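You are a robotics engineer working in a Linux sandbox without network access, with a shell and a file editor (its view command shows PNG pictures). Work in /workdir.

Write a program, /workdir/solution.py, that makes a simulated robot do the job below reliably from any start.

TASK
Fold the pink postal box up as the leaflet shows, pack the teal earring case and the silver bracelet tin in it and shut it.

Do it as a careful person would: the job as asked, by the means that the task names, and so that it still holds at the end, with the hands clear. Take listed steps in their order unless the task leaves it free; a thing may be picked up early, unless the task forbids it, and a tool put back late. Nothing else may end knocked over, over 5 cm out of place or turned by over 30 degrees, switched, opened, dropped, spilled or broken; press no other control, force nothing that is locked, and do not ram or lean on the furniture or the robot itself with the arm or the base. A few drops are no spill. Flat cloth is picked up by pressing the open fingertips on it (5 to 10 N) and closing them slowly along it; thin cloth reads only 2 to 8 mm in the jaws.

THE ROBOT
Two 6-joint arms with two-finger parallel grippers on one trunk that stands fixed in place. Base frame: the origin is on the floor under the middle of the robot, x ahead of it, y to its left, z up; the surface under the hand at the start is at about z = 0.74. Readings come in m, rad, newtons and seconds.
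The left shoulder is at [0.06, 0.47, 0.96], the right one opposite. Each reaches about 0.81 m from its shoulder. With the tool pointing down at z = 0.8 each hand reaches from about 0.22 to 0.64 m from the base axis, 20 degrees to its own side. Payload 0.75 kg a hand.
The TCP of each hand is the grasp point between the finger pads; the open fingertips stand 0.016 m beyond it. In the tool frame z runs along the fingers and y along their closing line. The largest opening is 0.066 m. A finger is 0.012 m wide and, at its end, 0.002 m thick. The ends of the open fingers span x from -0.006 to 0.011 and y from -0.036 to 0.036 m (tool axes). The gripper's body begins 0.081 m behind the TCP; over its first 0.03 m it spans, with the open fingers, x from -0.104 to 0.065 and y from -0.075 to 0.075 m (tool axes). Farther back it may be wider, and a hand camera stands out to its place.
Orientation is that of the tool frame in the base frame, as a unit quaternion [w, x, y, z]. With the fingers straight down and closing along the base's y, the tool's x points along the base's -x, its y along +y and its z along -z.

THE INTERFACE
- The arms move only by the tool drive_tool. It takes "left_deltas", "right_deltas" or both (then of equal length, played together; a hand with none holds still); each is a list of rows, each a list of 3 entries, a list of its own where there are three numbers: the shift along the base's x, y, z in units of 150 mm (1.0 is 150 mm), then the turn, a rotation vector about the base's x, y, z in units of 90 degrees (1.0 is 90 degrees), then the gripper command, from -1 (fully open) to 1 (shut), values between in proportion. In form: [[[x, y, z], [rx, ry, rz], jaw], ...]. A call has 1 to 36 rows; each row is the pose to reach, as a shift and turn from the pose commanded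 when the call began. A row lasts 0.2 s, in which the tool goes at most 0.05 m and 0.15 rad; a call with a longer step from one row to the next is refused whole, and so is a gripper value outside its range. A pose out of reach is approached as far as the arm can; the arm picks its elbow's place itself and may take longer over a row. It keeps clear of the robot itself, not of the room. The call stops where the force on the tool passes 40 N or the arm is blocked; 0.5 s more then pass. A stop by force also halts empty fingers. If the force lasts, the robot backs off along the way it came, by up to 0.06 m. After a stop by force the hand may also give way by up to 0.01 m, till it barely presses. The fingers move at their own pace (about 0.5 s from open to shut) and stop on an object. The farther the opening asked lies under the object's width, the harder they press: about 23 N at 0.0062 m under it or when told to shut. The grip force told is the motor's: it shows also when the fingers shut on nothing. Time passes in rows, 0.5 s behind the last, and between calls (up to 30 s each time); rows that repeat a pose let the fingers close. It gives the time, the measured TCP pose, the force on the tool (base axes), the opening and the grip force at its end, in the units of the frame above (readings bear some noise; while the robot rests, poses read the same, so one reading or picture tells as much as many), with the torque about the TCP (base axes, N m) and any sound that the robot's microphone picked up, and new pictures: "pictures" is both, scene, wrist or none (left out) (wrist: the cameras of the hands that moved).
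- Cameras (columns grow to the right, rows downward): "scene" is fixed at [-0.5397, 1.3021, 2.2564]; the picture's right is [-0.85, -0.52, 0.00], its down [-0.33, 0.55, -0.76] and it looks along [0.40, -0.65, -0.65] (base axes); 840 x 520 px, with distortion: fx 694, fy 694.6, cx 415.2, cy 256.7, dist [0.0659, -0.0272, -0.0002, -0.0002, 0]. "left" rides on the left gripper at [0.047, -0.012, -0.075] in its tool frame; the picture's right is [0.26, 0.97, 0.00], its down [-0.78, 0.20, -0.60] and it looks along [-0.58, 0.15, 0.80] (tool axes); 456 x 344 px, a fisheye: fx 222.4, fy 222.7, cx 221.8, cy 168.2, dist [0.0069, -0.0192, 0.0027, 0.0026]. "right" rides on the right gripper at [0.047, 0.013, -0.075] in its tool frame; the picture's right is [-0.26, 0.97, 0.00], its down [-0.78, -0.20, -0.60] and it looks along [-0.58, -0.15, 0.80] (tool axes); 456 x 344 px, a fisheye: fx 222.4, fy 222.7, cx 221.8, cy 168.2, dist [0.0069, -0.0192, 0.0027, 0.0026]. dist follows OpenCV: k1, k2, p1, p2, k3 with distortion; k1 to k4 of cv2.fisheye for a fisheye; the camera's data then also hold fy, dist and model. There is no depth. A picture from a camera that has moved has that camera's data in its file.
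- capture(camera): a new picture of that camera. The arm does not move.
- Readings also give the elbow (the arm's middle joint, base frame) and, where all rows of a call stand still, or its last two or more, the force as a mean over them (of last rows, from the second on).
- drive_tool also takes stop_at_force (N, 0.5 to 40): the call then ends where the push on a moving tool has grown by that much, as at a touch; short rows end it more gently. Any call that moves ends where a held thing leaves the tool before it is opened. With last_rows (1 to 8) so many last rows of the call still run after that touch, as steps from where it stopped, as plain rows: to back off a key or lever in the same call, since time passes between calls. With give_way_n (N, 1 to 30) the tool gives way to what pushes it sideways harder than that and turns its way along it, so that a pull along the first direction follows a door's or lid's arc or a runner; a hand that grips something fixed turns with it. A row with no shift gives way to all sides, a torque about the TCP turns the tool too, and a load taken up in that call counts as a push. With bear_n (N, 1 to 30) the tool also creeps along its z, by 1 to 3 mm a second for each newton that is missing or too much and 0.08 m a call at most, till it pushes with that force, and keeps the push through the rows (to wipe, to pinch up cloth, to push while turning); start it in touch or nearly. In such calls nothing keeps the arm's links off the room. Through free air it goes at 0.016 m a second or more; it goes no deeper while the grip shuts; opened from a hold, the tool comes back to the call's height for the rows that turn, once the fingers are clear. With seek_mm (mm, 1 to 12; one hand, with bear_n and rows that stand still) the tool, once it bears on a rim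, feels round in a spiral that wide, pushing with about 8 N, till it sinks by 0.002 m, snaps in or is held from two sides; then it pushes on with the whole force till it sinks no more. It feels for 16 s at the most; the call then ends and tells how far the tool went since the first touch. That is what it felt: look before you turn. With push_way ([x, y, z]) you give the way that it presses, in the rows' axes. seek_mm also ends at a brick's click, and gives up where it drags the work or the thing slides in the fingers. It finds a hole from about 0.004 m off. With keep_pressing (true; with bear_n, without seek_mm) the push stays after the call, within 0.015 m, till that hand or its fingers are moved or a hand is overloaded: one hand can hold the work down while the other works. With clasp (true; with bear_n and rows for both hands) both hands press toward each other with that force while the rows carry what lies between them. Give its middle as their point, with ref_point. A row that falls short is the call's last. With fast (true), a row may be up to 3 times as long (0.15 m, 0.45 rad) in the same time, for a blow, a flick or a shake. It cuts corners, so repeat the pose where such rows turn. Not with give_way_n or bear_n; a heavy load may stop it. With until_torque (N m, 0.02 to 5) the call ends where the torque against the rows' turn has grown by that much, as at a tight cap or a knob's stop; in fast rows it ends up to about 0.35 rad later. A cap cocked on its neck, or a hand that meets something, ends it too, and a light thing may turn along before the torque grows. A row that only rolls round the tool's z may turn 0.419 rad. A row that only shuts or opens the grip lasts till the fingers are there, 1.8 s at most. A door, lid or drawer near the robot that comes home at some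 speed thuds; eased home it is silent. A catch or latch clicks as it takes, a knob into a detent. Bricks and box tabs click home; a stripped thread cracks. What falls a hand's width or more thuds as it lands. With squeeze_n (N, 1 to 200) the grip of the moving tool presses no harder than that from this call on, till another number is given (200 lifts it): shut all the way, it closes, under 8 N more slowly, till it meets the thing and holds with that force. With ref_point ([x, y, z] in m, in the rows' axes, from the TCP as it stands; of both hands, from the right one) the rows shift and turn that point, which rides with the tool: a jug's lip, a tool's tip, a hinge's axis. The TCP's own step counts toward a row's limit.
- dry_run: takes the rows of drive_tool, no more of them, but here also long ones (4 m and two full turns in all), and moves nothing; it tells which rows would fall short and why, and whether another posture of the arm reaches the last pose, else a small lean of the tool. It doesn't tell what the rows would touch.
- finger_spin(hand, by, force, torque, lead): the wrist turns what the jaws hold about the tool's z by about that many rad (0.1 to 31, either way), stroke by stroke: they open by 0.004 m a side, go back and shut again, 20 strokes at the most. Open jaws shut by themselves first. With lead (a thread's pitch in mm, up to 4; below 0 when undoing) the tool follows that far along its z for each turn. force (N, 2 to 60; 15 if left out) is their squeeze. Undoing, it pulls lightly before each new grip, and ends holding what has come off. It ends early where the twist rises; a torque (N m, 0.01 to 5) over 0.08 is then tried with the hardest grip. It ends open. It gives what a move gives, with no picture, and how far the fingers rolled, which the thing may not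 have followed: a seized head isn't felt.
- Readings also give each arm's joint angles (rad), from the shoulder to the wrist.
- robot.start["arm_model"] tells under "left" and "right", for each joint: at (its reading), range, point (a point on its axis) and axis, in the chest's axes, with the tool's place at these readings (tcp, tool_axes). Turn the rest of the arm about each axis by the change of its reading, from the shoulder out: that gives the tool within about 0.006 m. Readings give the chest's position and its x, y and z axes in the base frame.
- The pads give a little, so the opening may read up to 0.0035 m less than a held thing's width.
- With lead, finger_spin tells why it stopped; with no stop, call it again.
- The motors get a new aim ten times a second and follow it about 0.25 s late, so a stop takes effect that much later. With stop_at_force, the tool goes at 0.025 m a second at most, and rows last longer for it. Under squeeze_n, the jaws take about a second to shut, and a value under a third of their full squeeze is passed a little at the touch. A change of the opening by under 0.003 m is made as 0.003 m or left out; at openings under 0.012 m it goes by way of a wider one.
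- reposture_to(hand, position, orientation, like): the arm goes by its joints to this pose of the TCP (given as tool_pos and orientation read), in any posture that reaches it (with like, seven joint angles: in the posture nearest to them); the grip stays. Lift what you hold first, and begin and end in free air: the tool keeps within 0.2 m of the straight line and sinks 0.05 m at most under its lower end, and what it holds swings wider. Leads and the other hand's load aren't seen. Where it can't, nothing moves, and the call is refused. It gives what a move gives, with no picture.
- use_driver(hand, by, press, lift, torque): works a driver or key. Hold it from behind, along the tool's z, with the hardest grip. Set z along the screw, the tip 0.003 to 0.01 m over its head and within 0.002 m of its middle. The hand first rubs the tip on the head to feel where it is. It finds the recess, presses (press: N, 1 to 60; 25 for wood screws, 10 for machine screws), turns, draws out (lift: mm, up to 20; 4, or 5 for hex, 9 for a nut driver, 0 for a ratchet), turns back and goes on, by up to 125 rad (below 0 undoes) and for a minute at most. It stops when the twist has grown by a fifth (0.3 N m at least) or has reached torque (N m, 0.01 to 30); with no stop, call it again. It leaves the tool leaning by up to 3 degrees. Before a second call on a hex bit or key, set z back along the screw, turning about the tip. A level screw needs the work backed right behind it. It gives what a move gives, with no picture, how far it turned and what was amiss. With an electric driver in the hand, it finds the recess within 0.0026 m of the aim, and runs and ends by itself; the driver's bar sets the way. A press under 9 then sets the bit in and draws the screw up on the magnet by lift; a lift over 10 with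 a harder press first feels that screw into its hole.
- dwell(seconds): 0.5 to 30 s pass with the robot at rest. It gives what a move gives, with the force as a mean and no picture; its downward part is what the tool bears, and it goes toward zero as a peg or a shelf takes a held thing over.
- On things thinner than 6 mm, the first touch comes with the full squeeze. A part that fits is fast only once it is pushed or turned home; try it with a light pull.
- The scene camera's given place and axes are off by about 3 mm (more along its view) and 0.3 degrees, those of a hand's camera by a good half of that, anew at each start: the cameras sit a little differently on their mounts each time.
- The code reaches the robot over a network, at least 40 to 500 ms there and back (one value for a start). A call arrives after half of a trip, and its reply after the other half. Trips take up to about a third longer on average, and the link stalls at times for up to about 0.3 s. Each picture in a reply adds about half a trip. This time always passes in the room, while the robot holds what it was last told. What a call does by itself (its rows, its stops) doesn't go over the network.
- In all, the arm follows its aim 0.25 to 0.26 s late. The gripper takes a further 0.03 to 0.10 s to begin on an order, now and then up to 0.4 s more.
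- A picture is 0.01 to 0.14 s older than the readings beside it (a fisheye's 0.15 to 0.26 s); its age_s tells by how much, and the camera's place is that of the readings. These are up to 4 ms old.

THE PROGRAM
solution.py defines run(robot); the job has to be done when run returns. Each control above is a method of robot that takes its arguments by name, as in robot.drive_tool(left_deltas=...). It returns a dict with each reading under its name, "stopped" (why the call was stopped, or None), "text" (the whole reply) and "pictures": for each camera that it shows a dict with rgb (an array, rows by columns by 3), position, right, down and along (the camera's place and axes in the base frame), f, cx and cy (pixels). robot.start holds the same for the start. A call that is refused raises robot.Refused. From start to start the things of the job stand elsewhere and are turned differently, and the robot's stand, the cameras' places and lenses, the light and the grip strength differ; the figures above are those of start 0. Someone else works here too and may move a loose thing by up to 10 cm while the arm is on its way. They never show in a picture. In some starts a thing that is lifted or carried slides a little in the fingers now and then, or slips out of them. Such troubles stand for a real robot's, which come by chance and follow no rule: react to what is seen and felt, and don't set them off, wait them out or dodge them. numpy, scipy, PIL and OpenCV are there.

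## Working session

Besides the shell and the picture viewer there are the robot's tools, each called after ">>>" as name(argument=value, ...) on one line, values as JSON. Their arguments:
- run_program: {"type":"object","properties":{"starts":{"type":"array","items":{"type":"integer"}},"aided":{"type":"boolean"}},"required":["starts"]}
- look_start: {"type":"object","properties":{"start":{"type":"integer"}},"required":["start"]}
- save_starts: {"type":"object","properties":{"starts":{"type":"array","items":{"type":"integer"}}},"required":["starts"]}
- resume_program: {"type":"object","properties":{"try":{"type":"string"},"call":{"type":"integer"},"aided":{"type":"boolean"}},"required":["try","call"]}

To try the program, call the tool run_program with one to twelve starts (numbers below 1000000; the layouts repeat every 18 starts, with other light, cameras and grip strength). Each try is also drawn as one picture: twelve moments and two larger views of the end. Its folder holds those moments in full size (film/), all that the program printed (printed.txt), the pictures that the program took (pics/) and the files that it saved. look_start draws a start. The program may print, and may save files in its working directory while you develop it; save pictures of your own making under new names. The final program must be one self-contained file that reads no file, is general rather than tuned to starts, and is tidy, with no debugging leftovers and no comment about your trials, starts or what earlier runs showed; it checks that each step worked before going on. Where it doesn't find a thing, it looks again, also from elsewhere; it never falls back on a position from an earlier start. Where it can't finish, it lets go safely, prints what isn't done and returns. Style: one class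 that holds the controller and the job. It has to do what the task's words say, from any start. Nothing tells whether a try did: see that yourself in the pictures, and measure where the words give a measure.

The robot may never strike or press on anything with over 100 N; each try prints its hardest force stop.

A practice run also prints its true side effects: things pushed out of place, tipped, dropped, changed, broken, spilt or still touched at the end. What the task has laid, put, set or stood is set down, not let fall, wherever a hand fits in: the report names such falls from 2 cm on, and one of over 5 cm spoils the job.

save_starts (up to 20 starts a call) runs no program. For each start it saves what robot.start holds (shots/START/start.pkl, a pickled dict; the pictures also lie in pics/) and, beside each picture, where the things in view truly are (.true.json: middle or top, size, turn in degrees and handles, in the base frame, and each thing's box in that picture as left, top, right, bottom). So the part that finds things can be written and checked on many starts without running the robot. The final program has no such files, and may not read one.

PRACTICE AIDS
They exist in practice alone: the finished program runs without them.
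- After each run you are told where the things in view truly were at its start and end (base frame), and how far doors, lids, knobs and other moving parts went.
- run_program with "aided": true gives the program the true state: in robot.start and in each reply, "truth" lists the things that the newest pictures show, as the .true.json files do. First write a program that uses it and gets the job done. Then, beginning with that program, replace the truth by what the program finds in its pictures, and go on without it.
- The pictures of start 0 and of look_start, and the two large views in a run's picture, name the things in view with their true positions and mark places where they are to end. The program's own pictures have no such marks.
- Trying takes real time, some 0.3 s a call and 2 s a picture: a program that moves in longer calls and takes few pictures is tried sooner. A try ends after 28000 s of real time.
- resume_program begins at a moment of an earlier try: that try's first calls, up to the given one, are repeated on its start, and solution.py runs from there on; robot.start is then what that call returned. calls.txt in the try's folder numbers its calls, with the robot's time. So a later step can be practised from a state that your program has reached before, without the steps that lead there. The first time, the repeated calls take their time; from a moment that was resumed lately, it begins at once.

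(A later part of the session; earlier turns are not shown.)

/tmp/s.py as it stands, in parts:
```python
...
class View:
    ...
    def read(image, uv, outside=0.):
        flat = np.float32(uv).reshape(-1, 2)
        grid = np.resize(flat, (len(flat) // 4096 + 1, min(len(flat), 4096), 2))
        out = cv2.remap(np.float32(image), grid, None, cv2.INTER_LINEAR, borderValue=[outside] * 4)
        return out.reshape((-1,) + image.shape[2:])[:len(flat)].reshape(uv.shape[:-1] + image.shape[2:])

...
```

```bash
cd /workdir && cat src/e_pack.py src/e_shut.py; cat dev/assemble.py
```

```text
    # ---------------------------------------------------------------- packing

    def ground(self, P):
        """Height of what lies under points: the box's floor, the pad or the desk."""
        on = [(np.abs(apply(inv(T), P))[..., :2] < half).all(-1)
              for T, half in ((self.box, (.085, .06)), (self.pad, np.divide(PAD[:2], 2)))]
        return TABLE + np.select(on, (CARD, PAD[2]), 0)

    def locate(self, name, view, span):
        """Take an item's pose from a view, if it shows there."""
        (yaws, looks), T = ITEMS[name], self.items.get(name, self.pad)
        for reach, cell in ((span, .002), (.014, .0008)):
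            top = self.ground(T[:3, 3]) + ITEM_HEIGHT
            T, contrast = match([view], [(quality, top, pieces) for quality, pieces in looks], T[:2, 3], reach,
                                np.radians(yaws), cell, .004)
        self.note('locate', name, view, T, contrast)
        if contrast < .37 or any(np.linalg.norm((self.box @ U - T)[:2, 3]) < .035 for U in self.packed.values()):
            return False
        self.items[name], half = raised(T, self.ground(T[:3, 3]) - TABLE), ITEM_WIDTH / 2 * (EX + EY)
        self.blocks[name] = self.items[name], -half, half + ITEM_HEIGHT * EZ
        return True

    def find(self, name):
        """Look for an item where it was last, then round that place from farther off; returns the view of it."""
        last = self.items.get(name, self.pad)[:3, 3]
        around = [(.28, last + reach * way) for reach in (.09, .2) for way in CIRCLE[::6]]
        for distance, target in [(.22, last), (.32, last), *around]:
            spots = self.viewpoints(apply(inv(self.box), target), (distance,))
            eyes = apply(self.box @ spots.paths[:, 0], self.mount['left'][:3, 3])
            slant = np.linalg.norm((eyes - target)[:, :2], axis=1)
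            plan = self.choose(self.box, spots._replace(costs=spots.costs + (3 * slant / distance) ** 2))
            if plan.cost < 12:
                self.travel(plan.hand, self.box @ spots.paths[plan.path, 0], OPEN, pictures='wrist')
                view = self.view(plan.hand)
                if self.locate(name, view, .3):
                    return view
        raise Stuck(f'the {name} is not to be seen')

    def handling(self, places, grips, costs, touching):
        """Task of coming down with each of the grips on each of the places (item poses in the box frame)."""
        T = (places[:, None] @ grips).reshape(-1, 4, 4)
        return self.task(np.stack([raised(T, .07), T], 1), costs.ravel(), np.full(2, OPEN), [{}, {}], touching)

    def pack(self, name):
        """Set an item down on the box's floor. One that is gripped more aslant than the box allows
        comes down on an edge and turns flat between the fingers."""
        T, low, high = self.blocks['pad']
        self.blocks['pad'] = T, low - .01 * EZ, np.r_[high[:2], -.005]      # sunk: it bars the box, not the fingers
        if self.stowed(name):
            return
        del self.blocks[name]
        x, y, _ = (inv(self.box) @ self.items[name])[:3, 3]
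        if abs(x) < .075 and abs(y) < .05:
            side = np.sign(next((-T[0, 3] for T in self.packed.values()), x))
            return self.drag(np.array([x, y, 0]), np.array([side * BERTH, .003, 0]))
        lean, ramp = np.array(list(product(range(-50, 51, 10), (0, -7, 7)))).T
        grips = by_tip(EZ * (3 + np.abs(ramp[:, None]) / 2) * MM, turn(EX, ramp) @ DOWN @ turn(EY, lean))
        turns = pose(R=turn(EZ, np.arange(0, 360, 90 if len(ITEMS[name][0]) > 1 else 15)))
        slant = (lean / 50) ** 2 + (ramp / 5) ** 2
        take = self.handling(inv(self.box) @ self.items[name] @ turns, grips, np.zeros((len(turns), len(grips))), .02)
        h = self.choose(self.box, take).hand
        effort = np.full((len(turns), len(grips)), 99.)
        order, cost = self.ranked(h, self.box, take)
        effort.flat[take.picks[order]] = cost
        change = effort.min(0) + ((lean[:, None] - lean) / 17) ** 2 + 99 * (ramp[:, None] != ramp)
        taken = [T[0, 3] for T in self.packed.values()]
        beside = [-np.sign(x) * np.clip(ITEM_WIDTH + .011 - abs(x), BERTH, .046) for x in taken]
        places = np.array([pose((x, .003, CARD), turn(EZ, yaw)) for yaw in (0, 180) for x in beside or (-BERTH, BERTH)])
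        put = self.handling(places, grips, np.tile(change.min(1) + slant, (len(places), 1)), .02)
        put = put._replace(hands=[h], costs=put.costs - put.costs.min())
        path = self.arrange(put).path
        place, j = divmod(put.picks[path], len(grips))
        x = places[place, 0, 3]
        k = change[j].argmin()
        self.note('pack', h, lean[k], lean[j], ramp[k], effort.min(0)[k])
        if effort[:, k].min() > 12:
            raise Stuck(f'the {name} is out of reach')
        self.park(OTHER[h])
        self.take(h, name, turns[effort[:, k].argmin()] @ grips[k])
        self.travel(h, self.box @ raised(put.paths[path, 1], .11), pictures='wrist')
        self.look(h)
        inward = self.box[:3, 0] * (np.sign(x) * BERTH - x)
        self.set_down(h, self.box @ put.paths[path, 1], grips[j], abs(lean[k] - lean[j]), inward)
        self.stowed(name)

    def drag(self, start, goal):
        """Draw an item that lies in the box to its place, under a fingertip."""
        task = self.holds([(*(start + .012 * unit(goal - start))[:2] / MM, 0)], height=CARD + ITEM_HEIGHT)
        paths = np.concatenate([task.paths, pose(goal - start) @ task.paths], 1)
        task, presses = self.task(paths, task.costs, np.zeros(2), [{}, {}], .012), self.presses()
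        plan = self.arrange(task, presses)
        self.hold(OTHER[plan.hand], presses.paths[plan.others[0], -1], 9)
        self.hold(plan.hand, task.paths[plan.path, 0], 4)
        self.show('drag', plan.hand)
        self.run_stroke(plan.hand, [(task.paths[plan.path, 1], 0., 2 * unit(goal - start) - 4 * EZ)], .02)
        self.show('drag', plan.hand)

    def stowed(self, name):
        """Look for an item, and count it as packed if it lies on the box's floor, clear of wings and flap."""
        view = self.find(name)
        if np.linalg.norm((self.items[name] - self.box)[:2, 3]) < .08:
            self.look(view.hand)
        else:
            for other in ITEMS.keys() - {name, *self.packed}:
                self.locate(other, view, .3)
        T = inv(self.box) @ self.items[name]
        if (np.abs(T[:2, 3] - (0, .006)) < (.041, .021)).all():
            self.packed[name] = T
            del self.blocks[name]
        return name in self.packed

    def take(self, h, name, grip):
        """Look at an item from just above it, grip it and lift it."""
        before = self.items[name]
        self.travel(h, raised(before @ grip @ pose(-.035 * EZ), .04), OPEN, pictures='wrist')
        seen = self.locate(name, self.view(h), .05)
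        self.blocks.pop(name, None)
        off = gap(self.items[name], before)
        off[5] = (off[5] + np.pi / 4) % (np.pi / 2) - np.pi / 4
        if not seen or np.linalg.norm(off[:2]) > .02 or abs(off[5]) > .25:
            raise Stuck(f'the {name} is not where it was')
        T = shifted(before, off) @ grip
        self.move(h, raised(T, .025))
        self.settle(h)
        self.move(h, T, .04)
        self.settle(h, 2 * MM, 1)
        self.move(h, T, .3, 0., rest=5)
        self.show('grip', h)
        if abs(self.now[h + '_grip_width'] - ITEM_WIDTH) > .008:
            raise Stuck(f'the {name} is not in the fingers')
        self.load = Load(h, name, T, grip)
        self.move(h, raised(T, .04))

    def set_down(self, h, T, grip, tilt=0, shift=np.zeros(3)):
        """Lower the load to the hand pose T, press it flat, shift it just above the ground and let it go."""
        self.move(h, raised(T, .012 + ITEM_WIDTH * np.sin(np.radians(tilt)) / 2))
        self.settle(h)
        if self.now[h + '_grip_width'] < ITEM_WIDTH - .012:
            raise Stuck(f'the {self.load.name} has slipped out')
        self.move(h, T, .02, push=(0, 0, -3 - tilt / 6), rest=4)
        if np.linalg.norm(shift) > .002:
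            ways, T = (raised(T, .003), pose(shift) @ raised(T, .003)), pose(shift) @ T
            self.follow(h, [(U, 0., np.zeros(3)) for U in ways] + [(T, 0., -2 * EZ)], .02, 3)
        self.show('down', h)
        self.items[self.load.name], self.load = T @ inv(grip), None
        self.move(h, T, .3, self.now[h + '_grip_width'] + .008, rest=4)
        self.show('free', h)
        self.move(h, raised(T, .11))

    def put_back(self):
        """Set what a hand still holds down where it was taken; what has fallen is sought under the hand."""
        h, name, source, grip = self.load
        if self.now[h + '_grip_width'] > ITEM_WIDTH - .012:
            self.move(h, raised(self.tool(h), .03), width=0.)
            self.travel(h, raised(source, .05))
            self.set_down(h, source, grip)
        else:
            self.items[name], self.load = slid(self.tool(h) @ inv(grip)), None
            self.move(h, raised(self.tool(h), .08), width=OPEN)

    # ---------------------------------------------------------------- shutting

    def touch(self, stroke, name, s, ramp, width=0., force=0., **angles):
        """Way with a fingertip on a panel's outer face, s mm from its crease, when the box has these angles."""
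        F = inv(stroke.frame) @ panel_frames({**self.angles, **angles})[name]
        out, _, up = apply(F, np.array([s, 0, -1.5 if width else -3]) * MM) / MM
        return stroke.at(out, up, ramp, width, force * F[:3:2, 2], -1)

    def press_on(self, ways, speed=.06):
        """Each hand goes to its way against a spring, and beyond it by nearly as much as it is held back now."""
        tracks = {}
        for h, (T, width, push) in ways.items():
            held = np.clip(.85 * (self.true_pose(h, self.aim[h]) - self.tool(h))[:3, 3], -.018, .018)
            steps = self.line(h, [(pose(held) @ self.box @ T, width, self.box[:3, :3] @ push)], speed)
            tracks[h] = steps + steps[-1:] * 2
        self.play(tracks)
        self.note('lack', *[h[0] + fmt((T - inv(self.box) @ self.tool(h))[:3, 3] / MM) for h, (T, *_) in ways.items()])
        self.show('push', h)

    def shut(self):
        """One hand pushes the lid over and backs the box; the other tucks the flap in and presses the lid home."""
        pusher = Stroke(CREASES['back'], (-15, 0, 15), (0,), range(-30, 31, 10))
        tucker = Stroke(CREASES['front'], (-15, 0, 15), (0, -8, 8))
        on_lid, on_flap, tucker.width = partial(self.touch, pusher, 'lid'), partial(self.touch, tucker, 'flap'), 0.

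        def cup(lid):
            """One finger on the lid and the other behind the upright back wall."""
            span = (50 * np.cos(np.radians(lid)) + 10, 50 * np.sin(np.radians(lid)) + 1.5)
            return on_lid(50, np.degrees(np.arctan2(*span)), np.hypot(*span), 4, back=90, lid=lid)

        back, lid, flap = (self.angles[name] for name in ('back', 'lid', 'flap'))
        states = [{'back': max(b, back), 'lid': min(max(l, lid), 50)} for b, l in ((45, 0), (60, 2), (75, 4), (88, 20))]

        def over():
            under = on_lid(110, 55, 20, back=back - 12)
            return [(under[0] @ pose(-.06 * EZ), *under[1:]), under, on_lid(92, 55, 20, back=back - 8)] + [
                on_lid(max(s - .85 * lid, 15), *way, **state)
                for (s, *way), state in zip(((80, 55, 20), (60, 55, 30, 1), (52, 58, 45, 2), (50, 60, 56, 4)), states)]

        half, home = {'back': 90, 'lid': 54}, {'back': 90, 'lid': 70, 'flap': 106}
        aside, aloft = partial(tucker.at, 55, 65, 45), partial(tucker.at, 60, 130, 30)
        push = self.stroke_task(pusher, over() + [cup(54), cup(70)], [{}] * 3 + states + [half, home], .1)
        ways = tucker.at(3, 50, 50), aside(), aloft(), on_flap(44, 35, **half, flap=flap - 12), on_flap(36, 35, **home)
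        tuck = self.stroke_task(tucker, ways, [half] * 4 + [home, {'back': 90, 'lid': 38}], .03)
        askew = pusher.grid[push.picks, :1] + tucker.grid[tuck.picks, 0]
        plan = self.arrange(push, tuck._replace(coupling=(askew / 10) ** 2))
        h, g = plan.hand, OTHER[plan.hand]
        pusher.pick, tucker.pick = push.picks[plan.path], tuck.picks[plan.others[0]]
        self.note('shut', h, pusher.grid[pusher.pick], tucker.grid[tucker.pick])

        self.travel(g, self.box @ tucker.at(45, 110, 30)[0], OPEN, pictures='wrist')
        self.look(g)
        self.run_stroke(g, [tucker.at(20, 50, 50), tucker.at(4, 50, 50)], .1)
        self.settle(g, 2 * MM)
        self.push[g] = self.box[:3, 1] / 2
        self.travel(h, self.box @ over()[0][0], .02)
        self.loose.update(back=(60, 90), lid=(20, 65), flap=(flap - 20, flap + 5))
        self.run_stroke(h, over()[1:4], rest=0)
        for way in over()[4:] + [cup(a) for a in (29, 38, 46) if a > lid] + [cup(54)] * 2:
            self.press_on({g: tucker.at(1.5, 50, 50), h: way})
        self.angles.update(back=89., lid=52.)
        self.run_stroke(g, [tucker.at(20, 50, 50)], .015, 0)
        self.show('free', h)
        self.run_stroke(g, [aside(), aloft()], .1, 0)
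        for bent in (107, 111, 115):
            self.inspect(.006, [g])
            if self.angles['back'] < 80 or self.angles['lid'] < 33:
                raise Stuck('the lid does not come over')
            if self.angles['lid'] < 61:
                self.travel(g, self.box @ raised(on_flap(44, 35)[0], .04), 0.)
                self.run_stroke(g, [on_flap(44, 35, flap=self.angles['flap'] - 12)])
                self.settle(g)
                for r, force, a in ((44, 1, 62), (42, 2, 85), (38, 3, bent)):
                    self.press_on({g: on_flap(r, 35, 0, force, flap=a)}, .04)
            else:
                self.travel(g, self.box @ tucker.at(40, 90, 35)[0], 0.)
                self.run_stroke(g, [tucker.at(10, 72, 35), on_flap(36, 35, 0, 3, flap=bent)], .04)
            self.loose.update(back=(85, 90), lid=(62, 78), flap=(55, 105))
            for lid in [a for a in (46, 52, 57, 62, 68, 73) if a > self.angles['lid']]:
                self.press_on({h: cup(lid), g: on_flap(min(38, 168 - 2 * lid), 35, 0, 3, lid=lid, flap=bent)})
            self.angles.update(lid=72., flap=100.)
            self.run_stroke(g, [tucker.at(30, 85, 35), aloft()], .08, 0)
            self.inspect(.006, [g])
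            if self.angles['flap'] > 71 and self.bent('back', 'lid') > 153:
                break
            self.loose.update(back=(85, 90), lid=(40, 65), flap=(55, 75))
            self.press_on({h: cup(52)}, .04)
        else:
            raise Stuck('the flap does not go in')
        self.loose.update(back=(85, 90), lid=(55, 95), flap=(40, 100))
        self.travel(g, self.box @ tucker.at(-22, 135, 30)[0], 0.)
        tucker.ramp = 30.
        self.press_home(g, tucker)
        self.show('down', g)
        self.run_stroke(h, [on_lid(55, 40, 60, back=70, lid=60), on_lid(100, 40, 60, back=55, lid=55)], .08, 0)
        self.run_stroke(g, [tucker.at(-22, 70), tucker.at(-10, 130)], .05, 0)

    def press_home(self, h, stroke):
        """Press the lid down a little at a time, but not against something that holds it back."""
        self.run_stroke(h, [stroke.at(-22, 95)], rest=0)
        for up, force, rest in ((72, 2, 2), (64, 3, 2), (59, 4, 2), (53, 6, 12)):
            self.run_stroke(h, [stroke.at(-22, up, push=(0, -force))], .03, rest)
            self.note('lag', up, round(self.tip(h, stroke)[1] - up), fmt(self.now[h + '_contact_force']))
            if self.tip(h, stroke)[1] > up + 9:
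                break
        self.angles.update(lid=92., flap=86.)

    def press_lid(self):
        """Press home a lid whose flap is in."""
        stroke = Stroke(CREASES['front'], (-15, 0, 15), (10, 25, -5))
        task = self.stroke_task(stroke, [stroke.at(-22, up, width=0) for up in (110, 55)], [{}, {'lid': 90}], .03)
        plan = self.arrange(task)
        h, stroke.pick, stroke.width = plan.hand, task.picks[plan.path], 0.
        self.travel(h, self.box @ stroke.at(-22, 135)[0], 0.)
        self.loose.update(back=(60, 90), lid=(55, 95))
        self.press_home(h, stroke)
        self.run_stroke(h, [stroke.at(-22, 70), stroke.at(-22, 130)], .05, 0)
import glob,re,sys
src=''.join(open(f).read() for f in sorted(glob.glob('/workdir/src/*.py')))
src=re.sub(r'^ *self\.(show|note)\(.*\)\n','',src,flags=re.M)
open(sys.argv[1] if len(sys.argv)>1 else '/workdir/solution.py','w').write(src)
compile(src,'s','exec'); print(src.count('\n'),'lines')
```

```bash
cd /workdir && python3 - <<'EOF'
import re
for f in ('b_arm.py','c_plan.py','d_fold.py'):
    s=open('src/'+f).read(); print(f,repr(s[:90]),repr(s[-40:]))
s=open('src/b_arm.py').read().rstrip('\n')+'\n'; open('src/b_arm.py','w').write(s)
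for f in ('c_plan.py','d_fold.py'):
    s='\n'+open('src/'+f).read().lstrip('\n').rstrip('\n')+'\n'; open('src/'+f,'w').write(s)
EOF
python3 dev/assemble.py && python3 dev/unused.py solution.py; awk 'length>120' solution.py; grep -n -B2 -A2 "# -----" solution.py | cut -c1-90; python3 -c "import solution"; grep -n "fmt\|open(\|pickle\|truth\|print(" solution.py; python3 -m pyflakes solution.py 2>&1 | head; python3 -m pycodestyle --max-line-length=120 solution.py 2>&1 | head
```

```text
b_arm.py 'class BoxPacker:\n    def __init__(self, robot):\n        self.robot, self.now = robot, robo' "('the hand does not get to its place')\n\n"
c_plan.py '\n    # ---------------------------------------------------------------- planning\n\n    def ' ')], .03, 3)\n        self.held[h] = True\n'
d_fold.py '    # ---------------------------------------------------------------- folding\n\n    def ru' "1, 0)\n        self.angles['back'] = 28.\n"
1901 lines
unused method __init__
unused method __init__
unused method __init__
unused global run
501-        self.mishaps = {h: [] for h in HANDS}                # poses (box frame) in wh
502-
503:    # ---------------------------------------------------------------- kinematics
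504-
505-    def call(self, name, **args):
--
585-        return -np.array([0, shoulder, .0095 * np.sin(b) + .002 * hand, 0, .004 * hand
586-
587:    # ---------------------------------------------------------------- motion
588-
589-    def rows_for(self, h, steps):
--
703-            raise Stuck('the hand does not get to its place')
704-
705:    # ---------------------------------------------------------------- planning
706-
707-    def balls(self, h, T, width):
--
921-        self.held[h] = True
922-
923:    # ---------------------------------------------------------------- folding
924-
925-    def run_stroke(self, h, ways, speed=.06, rest=2):
--
1237-        self.angles['back'] = 28.
1238-
1239:    # ---------------------------------------------------------------- seeing
1240-
1241-    def camera(self, h, q, c=None):
--
1507-        raise Stuck('the box cannot be made out')
1508-
1509:    # ---------------------------------------------------------------- packing
1510-
1511-    def ground(self, P):
--
1660-            self.move(h, raised(self.tool(h), .08), width=OPEN)
1661-
1662:    # ---------------------------------------------------------------- shutting
1663-
1664-    def touch(self, stroke, name, s, ramp, width=0., force=0., **angles):
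--
1772-        self.run_stroke(h, [stroke.at(-22, 70), stroke.at(-22, 130)], .05, 0)
1773-
1774:    # ---------------------------------------------------------------- the job
1775-
1776-    def stand(self):
1169:                print(f'pressing the inner wall home: {trouble}')
1817:            print(f'{what}: {trouble}')
1825:                print(f'drawing back: {trouble}')
1890:            print('The box is folded, packed and shut.')
1892:            print(f'Given up: {trouble}. Not done:', ', '.join(step[0] for step in undone))
1897:                print(f'drawing back: {trouble}')
python3.13: No module named pyflakes
python3.13: No module named pycodestyle
```

>>> run_program(starts=[1008,1010,1012,1013,1014,1016,1018,1019,1021,1022,1024,1025])

```text
start 1008: the program ran to its end; ended at 1560 s after 516 calls; force stops 0; side effects: none; picture: runs/118_start1008/film.png
truly, at the start (base frame, m): pink postal box middle [0.348, 0.068, 0.741], turned 156.0 degrees; teal earring case middle [0.464, -0.348, 0.757], turned 91.0 degrees; pink postal box inside top [0.347, 0.067, 0.743], turned 156.0 degrees; silver bracelet tin middle [0.374, -0.34, 0.757], turned 85.0 degrees; pink postal box front wall middle [0.385, 0.151, 0.741], turned to -0.0 degrees (shut 90.0, open 0.0); pink postal box back wall middle [0.311, -0.014, 0.741], turned to -0.0 degrees (shut 90.0, open 0.0); grey order pad middle [0.419, -0.344, 0.744], turned 85.0 degrees; pink postal box right side middle [0.243, 0.116, 0.741], turned to -0.0 degrees (shut 90.0, open 0.0); pink postal box left lid wing middle [0.368, -0.137, 0.741], turned to 0.0 degrees (shut 90.0, open 0.0); pink postal box wall top middle [0.399, 0.181, 0.741], turned to -0.0 degrees (shut 90.0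, open 0.0); pink postal box left side middle [0.453, 0.021, 0.741], turned to -0.0 degrees (shut 90.0, open 0.0); pink postal box right front ear middle [0.279, 0.196, 0.741], turned to -0.0 degrees (shut 90.0, open 0.0); pink postal box right back ear middle [0.207, 0.036, 0.741], turned to 0.0 degrees (shut 90.0, open 0.0); pink postal box left front ear middle [0.489, 0.101, 0.741], turned to -0.0 degrees (shut 90.0, open 0.0); pink postal box inner wall middle [0.412, 0.21, 0.741], turned to -0.0 degrees (shut 90.0, open 0.0); pink postal box left back ear middle [0.417, -0.059, 0.741], turned to 0.0 degrees (shut 90.0, open 0.0)
truly, at the end (base frame, m): pink postal box inside top [0.357, 0.075, 0.743], turned -160.0 degrees; grey order pad middle [0.419, -0.344, 0.744], turned 85.0 degrees; pink postal box wall top middle [0.336, 0.131, 0.8], turned to 88.1 degrees (shut 90.0, open 0.0); pink postal box front wall middle [0.335, 0.134, 0.771], turned to 89.5 degrees (shut 90.0, open 0.0); pink postal box inner wall middle [0.338, 0.127, 0.771], turned to 91.2 degrees (shut 90.0, open 0.0); pink postal box lid flap middle [0.339, 0.123, 0.769], turned to 84.6 degrees (shut 90.0, open 0.0)
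truly, parts that move: pink postal box front wall turns from 90 (shut) to 0 (open) degrees: -0 at the start, -0 to 90.5 on the way, 89.5 at the end; pink postal box back wall turns from 90 (shut) to 0 (open) degrees: -0 at the start, -0.7 to 90.5 on the way, 88 at the end; pink postal box right side turns from 90 (shut) to 0 (open) degrees: -0 at the start, -0 to 152.7 on the way, 89.8 at the end; pink postal box left lid wing turns from 90 (shut) to 0 (open) degrees: 0 at the start, 0 to 165.1 on the way, 95.1 at the end; pink postal box wall top turns from 90 (shut) to 0 (open) degrees: -0 at the start, -0 to 98.6 on the way, 88.1 at the end; pink postal box left side turns from 90 (shut) to 0 (open) degrees: -0 at the start, -0 to 150.1 on the way, 89.8 at the end; pink postal box right front ear turns from 90 (shut) to 0 (open) degrees: -0 at the start, -50.2 to 152.9 on the way, 89.6 at the end; pink postal box right back ear turns from 90 (shut) to 0 (open) degrees: 0 at the start, -50.2 to 153.9 on the way, 89.5 at the end
The box is folded, packed and shut.

start 1010: the program ran to its end; ended at 1634 s after 494 calls; force stops 0; side effects: none; picture: runs/118_start1010/film.png
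truly, at the start (base frame, m): pink postal box middle [0.432, 0.089, 0.741], turned -164.0 degrees; teal earring case middle [0.324, -0.427, 0.757], turned -34.0 degrees; pink postal box inside top [0.432, 0.087, 0.743], turned -164.0 degrees; silver bracelet tin middle [0.381, -0.358, 0.757], turned -40.0 degrees; pink postal box right side middle [0.321, 0.057, 0.741], turned to -0.0 degrees (shut 90.0, open 0.0); grey order pad middle [0.353, -0.392, 0.744], turned -40.0 degrees; pink postal box right front ear middle [0.297, 0.141, 0.741], turned to -0.0 degrees (shut 90.0, open 0.0); pink postal box right back ear middle [0.345, -0.027, 0.741], turned to 0.0 degrees (shut 90.0, open 0.0); pink postal box front wall middle [0.407, 0.176, 0.741], turned to -0.0 degrees (shut 90.0, open 0.0); pink postal box back wall middle [0.457, 0.001, 0.741], turned to -0.0 degrees (shut 90.0, open 0.0); pink postal box wall top middle [0.398, 0.207, 0.741], turned to -0.0 degrees (shut 90.0, open 0.0); pink postal box inner wall middle [0.389, 0.238, 0.741], turned to -0.0 degrees (shut 90.0, open 0.0); pink postal box right lid wing middle [0.382, -0.112, 0.741], turned to 0.0 degrees (shut 90.0, open 0.0); pink postal box lid middle [0.48, -0.081, 0.741], turned to -0.0 degrees (shut 90.0, open 0.0); pink postal box left side middle [0.543, 0.121, 0.741], turned to -0.0 degrees (shut 90.0, open 0.0); pink postal box left front ear middle [0.519, 0.205, 0.741], turned to -0.0 degrees (shut 90.0, open 0.0)
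truly, at the end (base frame, m): pink postal box inside top [0.373, 0.05, 0.743], turned -158.0 degrees; grey order pad middle [0.353, -0.392, 0.744], turned -40.0 degrees; pink postal box wall top middle [0.351, 0.106, 0.799], turned to 91.1 degrees (shut 90.0, open 0.0); pink postal box front wall middle [0.35, 0.109, 0.771], turned to 89.5 degrees (shut 90.0, open 0.0); pink postal box inner wall middle [0.352, 0.102, 0.771], turned to 88.1 degrees (shut 90.0, open 0.0)
truly, parts that move: pink postal box right side turns from 90 (shut) to 0 (open) degrees: -0 at the start, -0 to 153.3 on the way, 90 at the end; pink postal box right front ear turns from 90 (shut) to 0 (open) degrees: -0 at the start, -52.4 to 153 on the way, 89.6 at the end; pink postal box right back ear turns from 90 (shut) to 0 (open) degrees: 0 at the start, -52.3 to 154.3 on the way, 89.5 at the end; pink postal box front wall turns from 90 (shut) to 0 (open) degrees: -0 at the start, -0.1 to 90.5 on the way, 89.5 at the end; pink postal box back wall turns from 90 (shut) to 0 (open) degrees: -0 at the start, -0.8 to 90.5 on the way, 88 at the end; pink postal box wall top turns from 90 (shut) to 0 (open) degrees: -0 at the start, -0 to 97.6 on the way, 91.1 at the end; pink postal box inner wall turns from 90 (shut) to 0 (open) degrees: -0 at the start, -0 to 110.4 on the way, 88.1 at the end; pink postal box right lid wing turns from 90 (shut) to 0 (open) degrees: 0 at the start, 0 to 164.2 on the way, 92.8 at the end
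The box is folded, packed and shut.

start 1012: the program ran to its end; ended at 1959 s after 544 calls; force stops 0; side effects: none; picture: runs/118_start1012/film.png
truly, at the start (base frame, m): pink postal box middle [0.321, 0.15, 0.741], turned -161.0 degrees; teal earring case middle [0.659, -0.179, 0.757], turned 65.0 degrees; pink postal box inside top [0.322, 0.148, 0.743], turned -161.0 degrees; silver bracelet tin middle [0.583, -0.132, 0.757], turned 59.0 degrees; pink postal box left side middle [0.431, 0.188, 0.741], turned to -0.0 degrees (shut 90.0, open 0.0); pink postal box left front ear middle [0.402, 0.27, 0.741], turned to -0.0 degrees (shut 90.0, open 0.0); pink postal box front wall middle [0.292, 0.235, 0.741], turned to -0.0 degrees (shut 90.0, open 0.0); pink postal box wall top middle [0.281, 0.266, 0.741], turned to -0.0 degrees (shut 90.0, open 0.0); pink postal box inner wall middle [0.271, 0.296, 0.741], turned to -0.0 degrees (shut 90.0, open 0.0); pink postal box left back ear middle [0.459, 0.105, 0.741], turned to 0.0 degrees (shut 90.0, open 0.0); pink postal box back wall middle [0.351, 0.064, 0.741], turned to -0.0 degrees (shut 90.0, open 0.0); pink postal box right side middle [0.212, 0.112, 0.741], turned to -0.0 degrees (shut 90.0, open 0.0); pink postal box right front ear middle [0.184, 0.195, 0.741], turned to -0.0 degrees (shut 90.0, open 0.0); leaflet middle [0.592, 0.387, 0.873], turned -34.0 degrees; pink postal box right back ear middle [0.241, 0.029, 0.741], turned to 0.0 degrees (shut 90.0, open 0.0); pink postal box left lid wing middle [0.477, 0.014, 0.741], turned to 0.0 degrees (shut 90.0, open 0.0)
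truly, at the end (base frame, m): pink postal box inside top [0.315, 0.087, 0.743], turned -148.0 degrees; leaflet middle [0.592, 0.387, 0.873], turned -34.0 degrees; pink postal box wall top middle [0.283, 0.137, 0.8], turned to 87.0 degrees (shut 90.0, open 0.0); pink postal box front wall middle [0.281, 0.14, 0.771], turned to 89.5 degrees (shut 90.0, open 0.0); pink postal box left side middle [0.387, 0.134, 0.771], turned to 89.9 degrees (shut 90.0, open 0.0); pink postal box lid middle [0.318, 0.082, 0.796], turned to 95.3 degrees (shut 90.0, open 0.0)
truly, parts that move: pink postal box left side turns from 90 (shut) to 0 (open) degrees: -0 at the start, -0 to 152.5 on the way, 89.9 at the end; pink postal box left front ear turns from 90 (shut) to 0 (open) degrees: -0 at the start, -49.4 to 153.7 on the way, 89.6 at the end; pink postal box front wall turns from 90 (shut) to 0 (open) degrees: -0 at the start, -0.1 to 90.5 on the way, 89.5 at the end; pink postal box wall top turns from 90 (shut) to 0 (open) degrees: -0 at the start, -3 to 97.1 on the way, 87 at the end; pink postal box inner wall turns from 90 (shut) to 0 (open) degrees: -0 at the start, -3.6 to 107.8 on the way, 92.3 at the end; pink postal box left back ear turns from 90 (shut) to 0 (open) degrees: 0 at the start, -49.4 to 154.6 on the way, 89.5 at the end; pink postal box back wall turns from 90 (shut) to 0 (open) degrees: -0 at the start, -0.7 to 90.4 on the way, 88.1 at the end; pink postal box right side turns from 90 (shut) to 0 (open) degrees: -0 at the start, -0 to 151.4 on the way, 89.9 at the end
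The box is folded, packed and shut.

start 1013: the program ran to its end; ended at 1918 s after 535 calls; force stops 0; side effects: none; picture: runs/118_start1013/film.png
truly, at the start (base frame, m): pink postal box middle [0.413, 0.028, 0.741], turned 175.0 degrees; teal earring case middle [0.457, -0.371, 0.757], turned 115.0 degrees; pink postal box inside top [0.413, 0.026, 0.743], turned 175.0 degrees; silver bracelet tin middle [0.371, -0.4, 0.757], turned 109.0 degrees; pink postal box right side middle [0.298, 0.038, 0.741], turned to -0.0 degrees (shut 90.0, open 0.0); pink postal box right back ear middle [0.29, -0.049, 0.741], turned to 0.0 degrees (shut 90.0, open 0.0); pink postal box right front ear middle [0.306, 0.126, 0.741], turned to -0.0 degrees (shut 90.0, open 0.0); pink postal box back wall middle [0.405, -0.062, 0.741], turned to -0.0 degrees (shut 90.0, open 0.0); pink postal box right lid wing middle [0.294, -0.141, 0.741], turned to 0.0 degrees (shut 90.0, open 0.0); pink postal box front wall middle [0.421, 0.118, 0.741], turned to -0.0 degrees (shut 90.0, open 0.0); pink postal box lid middle [0.397, -0.148, 0.741], turned to -0.0 degrees (shut 90.0, open 0.0); pink postal box wall top middle [0.424, 0.151, 0.741], turned to -0.0 degrees (shut 90.0, open 0.0); pink postal box inner wall middle [0.427, 0.182, 0.741], turned to -0.0 degrees (shut 90.0, open 0.0); pink postal box left side middle [0.528, 0.018, 0.741], turned to -0.0 degrees (shut 90.0, open 0.0); pink postal box left back ear middle [0.52, -0.07, 0.741], turned to 0.0 degrees (shut 90.0, open 0.0); grey order pad middle [0.414, -0.385, 0.744], turned 109.0 degrees
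truly, at the end (base frame, m): pink postal box inside top [0.389, 0.04, 0.743], turned -157.0 degrees; grey order pad middle [0.414, -0.385, 0.744], turned 109.0 degrees; pink postal box wall top middle [0.365, 0.095, 0.799], turned to 91.3 degrees (shut 90.0, open 0.0)
truly, parts that move: pink postal box right side turns from 90 (shut) to 0 (open) degrees: -0 at the start, -0 to 151.8 on the way, 89.8 at the end; pink postal box right back ear turns from 90 (shut) to 0 (open) degrees: 0 at the start, -46.8 to 155.6 on the way, 89.5 at the end; pink postal box right front ear turns from 90 (shut) to 0 (open) degrees: -0 at the start, -46.9 to 152.5 on the way, 89.6 at the end; pink postal box back wall turns from 90 (shut) to 0 (open) degrees: -0 at the start, -0.9 to 90.5 on the way, 88 at the end; pink postal box right lid wing turns from 90 (shut) to 0 (open) degrees: 0 at the start, 0 to 167.5 on the way, 96.8 at the end; pink postal box front wall turns from 90 (shut) to 0 (open) degrees: -0 at the start, -0.1 to 90.5 on the way, 89.5 at the end; pink postal box lid turns from 90 (shut) to 0 (open) degrees: -0 at the start, -0.4 to 95.4 on the way, 95.3 at the end; pink postal box wall top turns from 90 (shut) to 0 (open) degrees: -0 at the start, -0.1 to 97.4 on the way, 91.3 at the end
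pressing the inner wall home: the arm fell short
The box is folded, packed and shut.

start 1014: the program ran to its end; ended at 1810 s after 548 calls; force stops 0; side effects: none; picture: runs/118_start1014/film.png
truly, at the start (base frame, m): pink postal box middle [0.3, 0.159, 0.741], turned -137.0 degrees; teal earring case middle [0.567, -0.157, 0.757], turned -50.0 degrees; pink postal box inside top [0.301, 0.157, 0.743], turned -137.0 degrees; pink postal box left side middle [0.384, 0.238, 0.741], turned to -0.0 degrees (shut 90.0, open 0.0); pink postal box left back ear middle [0.444, 0.174, 0.741], turned to 0.0 degrees (shut 90.0, open 0.0); pink postal box back wall middle [0.362, 0.093, 0.741], turned to -0.0 degrees (shut 90.0, open 0.0); pink postal box left front ear middle [0.324, 0.302, 0.741], turned to -0.0 degrees (shut 90.0, open 0.0); pink postal box front wall middle [0.238, 0.225, 0.741], turned to -0.0 degrees (shut 90.0, open 0.0); pink postal box left lid wing middle [0.498, 0.099, 0.741], turned to 0.0 degrees (shut 90.0, open 0.0); pink postal box wall top middle [0.215, 0.248, 0.741], turned to -0.0 degrees (shut 90.0, open 0.0); pink postal box lid middle [0.421, 0.031, 0.741], turned to -0.0 degrees (shut 90.0, open 0.0); pink postal box right side middle [0.216, 0.079, 0.741], turned to -0.0 degrees (shut 90.0, open 0.0); pink postal box inner wall middle [0.193, 0.271, 0.741], turned to -0.0 degrees (shut 90.0, open 0.0); pink postal box right back ear middle [0.276, 0.016, 0.741], turned to 0.0 degrees (shut 90.0, open 0.0); pink postal box right front ear middle [0.156, 0.143, 0.741], turned to -0.0 degrees (shut 90.0, open 0.0); pink postal box right lid wing middle [0.349, -0.042, 0.741], turned to 0.0 degrees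 (shut 90.0, open 0.0)
truly, at the end (base frame, m): pink postal box inside top [0.311, 0.128, 0.743], turned -137.0 degrees; pink postal box wall top middle [0.27, 0.172, 0.8], turned to 88.6 degrees (shut 90.0, open 0.0); pink postal box left side middle [0.373, 0.188, 0.771], turned to 89.8 degrees (shut 90.0, open 0.0); pink postal box left lid wing middle [0.371, 0.179, 0.775], turned to 99.1 degrees (shut 90.0, open 0.0); pink postal box front wall middle [0.268, 0.174, 0.771], turned to 89.6 degrees (shut 90.0, open 0.0); pink postal box lid flap middle [0.276, 0.166, 0.768], turned to 83.3 degrees (shut 90.0, open 0.0); pink postal box lid middle [0.315, 0.124, 0.796], turned to 95.3 degrees (shut 90.0, open 0.0)
truly, parts that move: pink postal box left side turns from 90 (shut) to 0 (open) degrees: -0 at the start, -0 to 157.4 on the way, 89.8 at the end; pink postal box left back ear turns from 90 (shut) to 0 (open) degrees: 0 at the start, -65.9 to 154.6 on the way, 89.5 at the end; pink postal box back wall turns from 90 (shut) to 0 (open) degrees: -0 at the start, -1.1 to 90.5 on the way, 88 at the end; pink postal box left front ear turns from 90 (shut) to 0 (open) degrees: -0 at the start, -66 to 153.5 on the way, 89.6 at the end; pink postal box front wall turns from 90 (shut) to 0 (open) degrees: -0 at the start, -0.1 to 90.5 on the way, 89.6 at the end; pink postal box left lid wing turns from 90 (shut) to 0 (open) degrees: 0 at the start, 0 to 167.1 on the way, 99.1 at the end; pink postal box wall top turns from 90 (shut) to 0 (open) degrees: -0 at the start, -2.6 to 97.2 on the way, 88.6 at the end; pink postal box lid turns from 90 (shut) to 0 (open) degrees: -0 at the start, -0.2 to 95.3 on the way, 95.3 at the end
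The box is folded, packed and shut.

start 1016: the program ran to its end; ended at 1781 s after 556 calls; force stops 0; side effects: none; picture: runs/118_start1016/film.png
truly, at the start (base frame, m): pink postal box middle [0.449, 0.04, 0.741], turned -170.0 degrees; teal earring case middle [0.365, -0.303, 0.757], turned -132.0 degrees; pink postal box inside top [0.45, 0.038, 0.743], turned -170.0 degrees; silver bracelet tin middle [0.426, -0.37, 0.757], turned -138.0 degrees; pink postal box right side middle [0.335, 0.02, 0.741], turned to -0.0 degrees (shut 90.0, open 0.0); pink postal box right front ear middle [0.321, 0.106, 0.741], turned to -0.0 degrees (shut 90.0, open 0.0); pink postal box right back ear middle [0.35, -0.066, 0.741], turned to 0.0 degrees (shut 90.0, open 0.0); pink postal box front wall middle [0.434, 0.129, 0.741], turned to -0.0 degrees (shut 90.0, open 0.0); pink postal box wall top middle [0.428, 0.161, 0.741], turned to -0.0 degrees (shut 90.0, open 0.0); pink postal box back wall middle [0.465, -0.05, 0.741], turned to -0.0 degrees (shut 90.0, open 0.0); grey order pad middle [0.395, -0.337, 0.744], turned -138.0 degrees; pink postal box inner wall middle [0.423, 0.192, 0.741], turned to -0.0 degrees (shut 90.0, open 0.0); pink postal box right lid wing middle [0.378, -0.154, 0.741], turned to 0.0 degrees (shut 90.0, open 0.0); pink postal box lid flap middle [0.493, -0.214, 0.741], turned to -0.0 degrees (shut 90.0, open 0.0); pink postal box left side middle [0.563, 0.059, 0.741], turned to -0.0 degrees (shut 90.0, open 0.0); pink postal box lid middle [0.479, -0.134, 0.741], turned to -0.0 degrees (shut 90.0, open 0.0)
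truly, at the end (base frame, m): pink postal box inside top [0.352, 0.07, 0.743], turned -142.0 degrees; grey order pad middle [0.395, -0.336, 0.744], turned -138.0 degrees; pink postal box wall top middle [0.315, 0.117, 0.8], turned to 80.3 degrees (shut 90.0, open 0.0); pink postal box left front ear middle [0.36, 0.153, 0.771], turned to 89.6 degrees (shut 90.0, open 0.0); pink postal box front wall middle [0.313, 0.12, 0.771], turned to 89.6 degrees (shut 90.0, open 0.0); pink postal box inner wall middle [0.317, 0.115, 0.772], turned to 98.9 degrees (shut 90.0, open 0.0); pink postal box left side middle [0.419, 0.125, 0.771], turned to 89.9 degrees (shut 90.0, open 0.0); pink postal box left lid wing middle [0.416, 0.117, 0.776], turned to 98.6 degrees (shut 90.0, open 0.0)
truly, parts that move: pink postal box right side turns from 90 (shut) to 0 (open) degrees: -0 at the start, -0 to 153.7 on the way, 89.9 at the end; pink postal box right front ear turns from 90 (shut) to 0 (open) degrees: -0 at the start, -53.8 to 154 on the way, 89.6 at the end; pink postal box right back ear turns from 90 (shut) to 0 (open) degrees: 0 at the start, -53.8 to 154.1 on the way, 89.5 at the end; pink postal box front wall turns from 90 (shut) to 0 (open) degrees: -0 at the start, -0.2 to 90.5 on the way, 89.6 at the end; pink postal box wall top turns from 90 (shut) to 0 (open) degrees: -0 at the start, -0 to 86.8 on the way, 80.3 at the end; pink postal box back wall turns from 90 (shut) to 0 (open) degrees: -0 at the start, -0.7 to 90.5 on the way, 88 at the end; pink postal box inner wall turns from 90 (shut) to 0 (open) degrees: -0 at the start, -0 to 135.3 on the way, 98.9 at the end; pink postal box right lid wing turns from 90 (shut) to 0 (open) degrees: 0 at the start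, 0 to 163.5 on the way, 94.1 at the end
The box is folded, packed and shut.

start 1018: the program ran to its end; ended at 2019 s after 546 calls; force stops 1, the hardest at 42 N; side effects: none; picture: runs/118_start1018/film.png
truly, at the start (base frame, m): pink postal box middle [0.374, 0.208, 0.741], turned -169.0 degrees; teal earring case middle [0.648, -0.132, 0.757], turned 81.0 degrees; pink postal box inside top [0.374, 0.207, 0.743], turned -169.0 degrees; silver bracelet tin middle [0.562, -0.108, 0.757], turned 75.0 degrees; pink postal box front wall middle [0.356, 0.297, 0.741], turned to -0.0 degrees (shut 90.0, open 0.0); pink postal box back wall middle [0.392, 0.119, 0.741], turned to -0.0 degrees (shut 90.0, open 0.0); pink postal box right side middle [0.26, 0.185, 0.741], turned to -0.0 degrees (shut 90.0, open 0.0); pink postal box left side middle [0.487, 0.231, 0.741], turned to -0.0 degrees (shut 90.0, open 0.0); pink postal box wall top middle [0.35, 0.329, 0.741], turned to -0.0 degrees (shut 90.0, open 0.0); pink postal box right front ear middle [0.243, 0.271, 0.741], turned to -0.0 degrees (shut 90.0, open 0.0); pink postal box right back ear middle [0.278, 0.1, 0.741], turned to 0.0 degrees (shut 90.0, open 0.0); pink postal box left front ear middle [0.47, 0.317, 0.741], turned to -0.0 degrees (shut 90.0, open 0.0); pink postal box left back ear middle [0.504, 0.145, 0.741], turned to 0.0 degrees (shut 90.0, open 0.0); pink postal box inner wall middle [0.343, 0.36, 0.741], turned to -0.0 degrees (shut 90.0, open 0.0); pink postal box lid middle [0.408, 0.035, 0.741], turned to -0.0 degrees (shut 90.0, open 0.0); pink postal box right lid wing middle [0.308, 0.012, 0.741], turned to 0.0 degrees (shut 90.0, open 0.0)
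truly, at the end (base frame, m): pink postal box middle [0.32, 0.136, 0.741], turned -140.0 degrees; teal earring case middle [0.346, 0.154, 0.752], turned 132.0 degrees; pink postal box inside top [0.321, 0.135, 0.743], turned -140.0 degrees; silver bracelet tin middle [0.562, -0.108, 0.757], turned 75.0 degrees; pink postal box wall top middle [0.283, 0.181, 0.8], turned to 83.4 degrees (shut 90.0, open 0.0); pink postal box front wall middle [0.281, 0.184, 0.771], turned to 89.6 degrees (shut 90.0, open 0.0); pink postal box inner wall middle [0.286, 0.178, 0.772], turned to 95.9 degrees (shut 90.0, open 0.0); pink postal box left side middle [0.387, 0.191, 0.771], turned to 90.6 degrees (shut 90.0, open 0.0); leaflet middle [0.628, 0.37, 0.873], turned -62.0 degrees; pink postal box left back ear middle [0.402, 0.127, 0.77], turned to 88.8 degrees (shut 90.0, open 0.0)
truly, parts that move: pink postal box front wall turns from 90 (shut) to 0 (open) degrees: -0 at the start, -0 to 90.5 on the way, 89.6 at the end; pink postal box back wall turns from 90 (shut) to 0 (open) degrees: -0 at the start, -0.6 to 73.4 on the way, 30 at the end; pink postal box right side turns from 90 (shut) to 0 (open) degrees: -0 at the start, -0 to 154.4 on the way, 90.5 at the end; pink postal box left side turns from 90 (shut) to 0 (open) degrees: -0 at the start, -0 to 157.7 on the way, 90.6 at the end; pink postal box wall top turns from 90 (shut) to 0 (open) degrees: -0 at the start, -0 to 98.9 on the way, 83.4 at the end; pink postal box right front ear turns from 90 (shut) to 0 (open) degrees: -0 at the start, -55.6 to 154.6 on the way, 89.6 at the end; pink postal box right back ear turns from 90 (shut) to 0 (open) degrees: 0 at the start, -55.6 to 155.6 on the way, 90.9 at the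 end; pink postal box left front ear turns from 90 (shut) to 0 (open) degrees: -0 at the start, -66.7 to 155.3 on the way, 89.6 at the end
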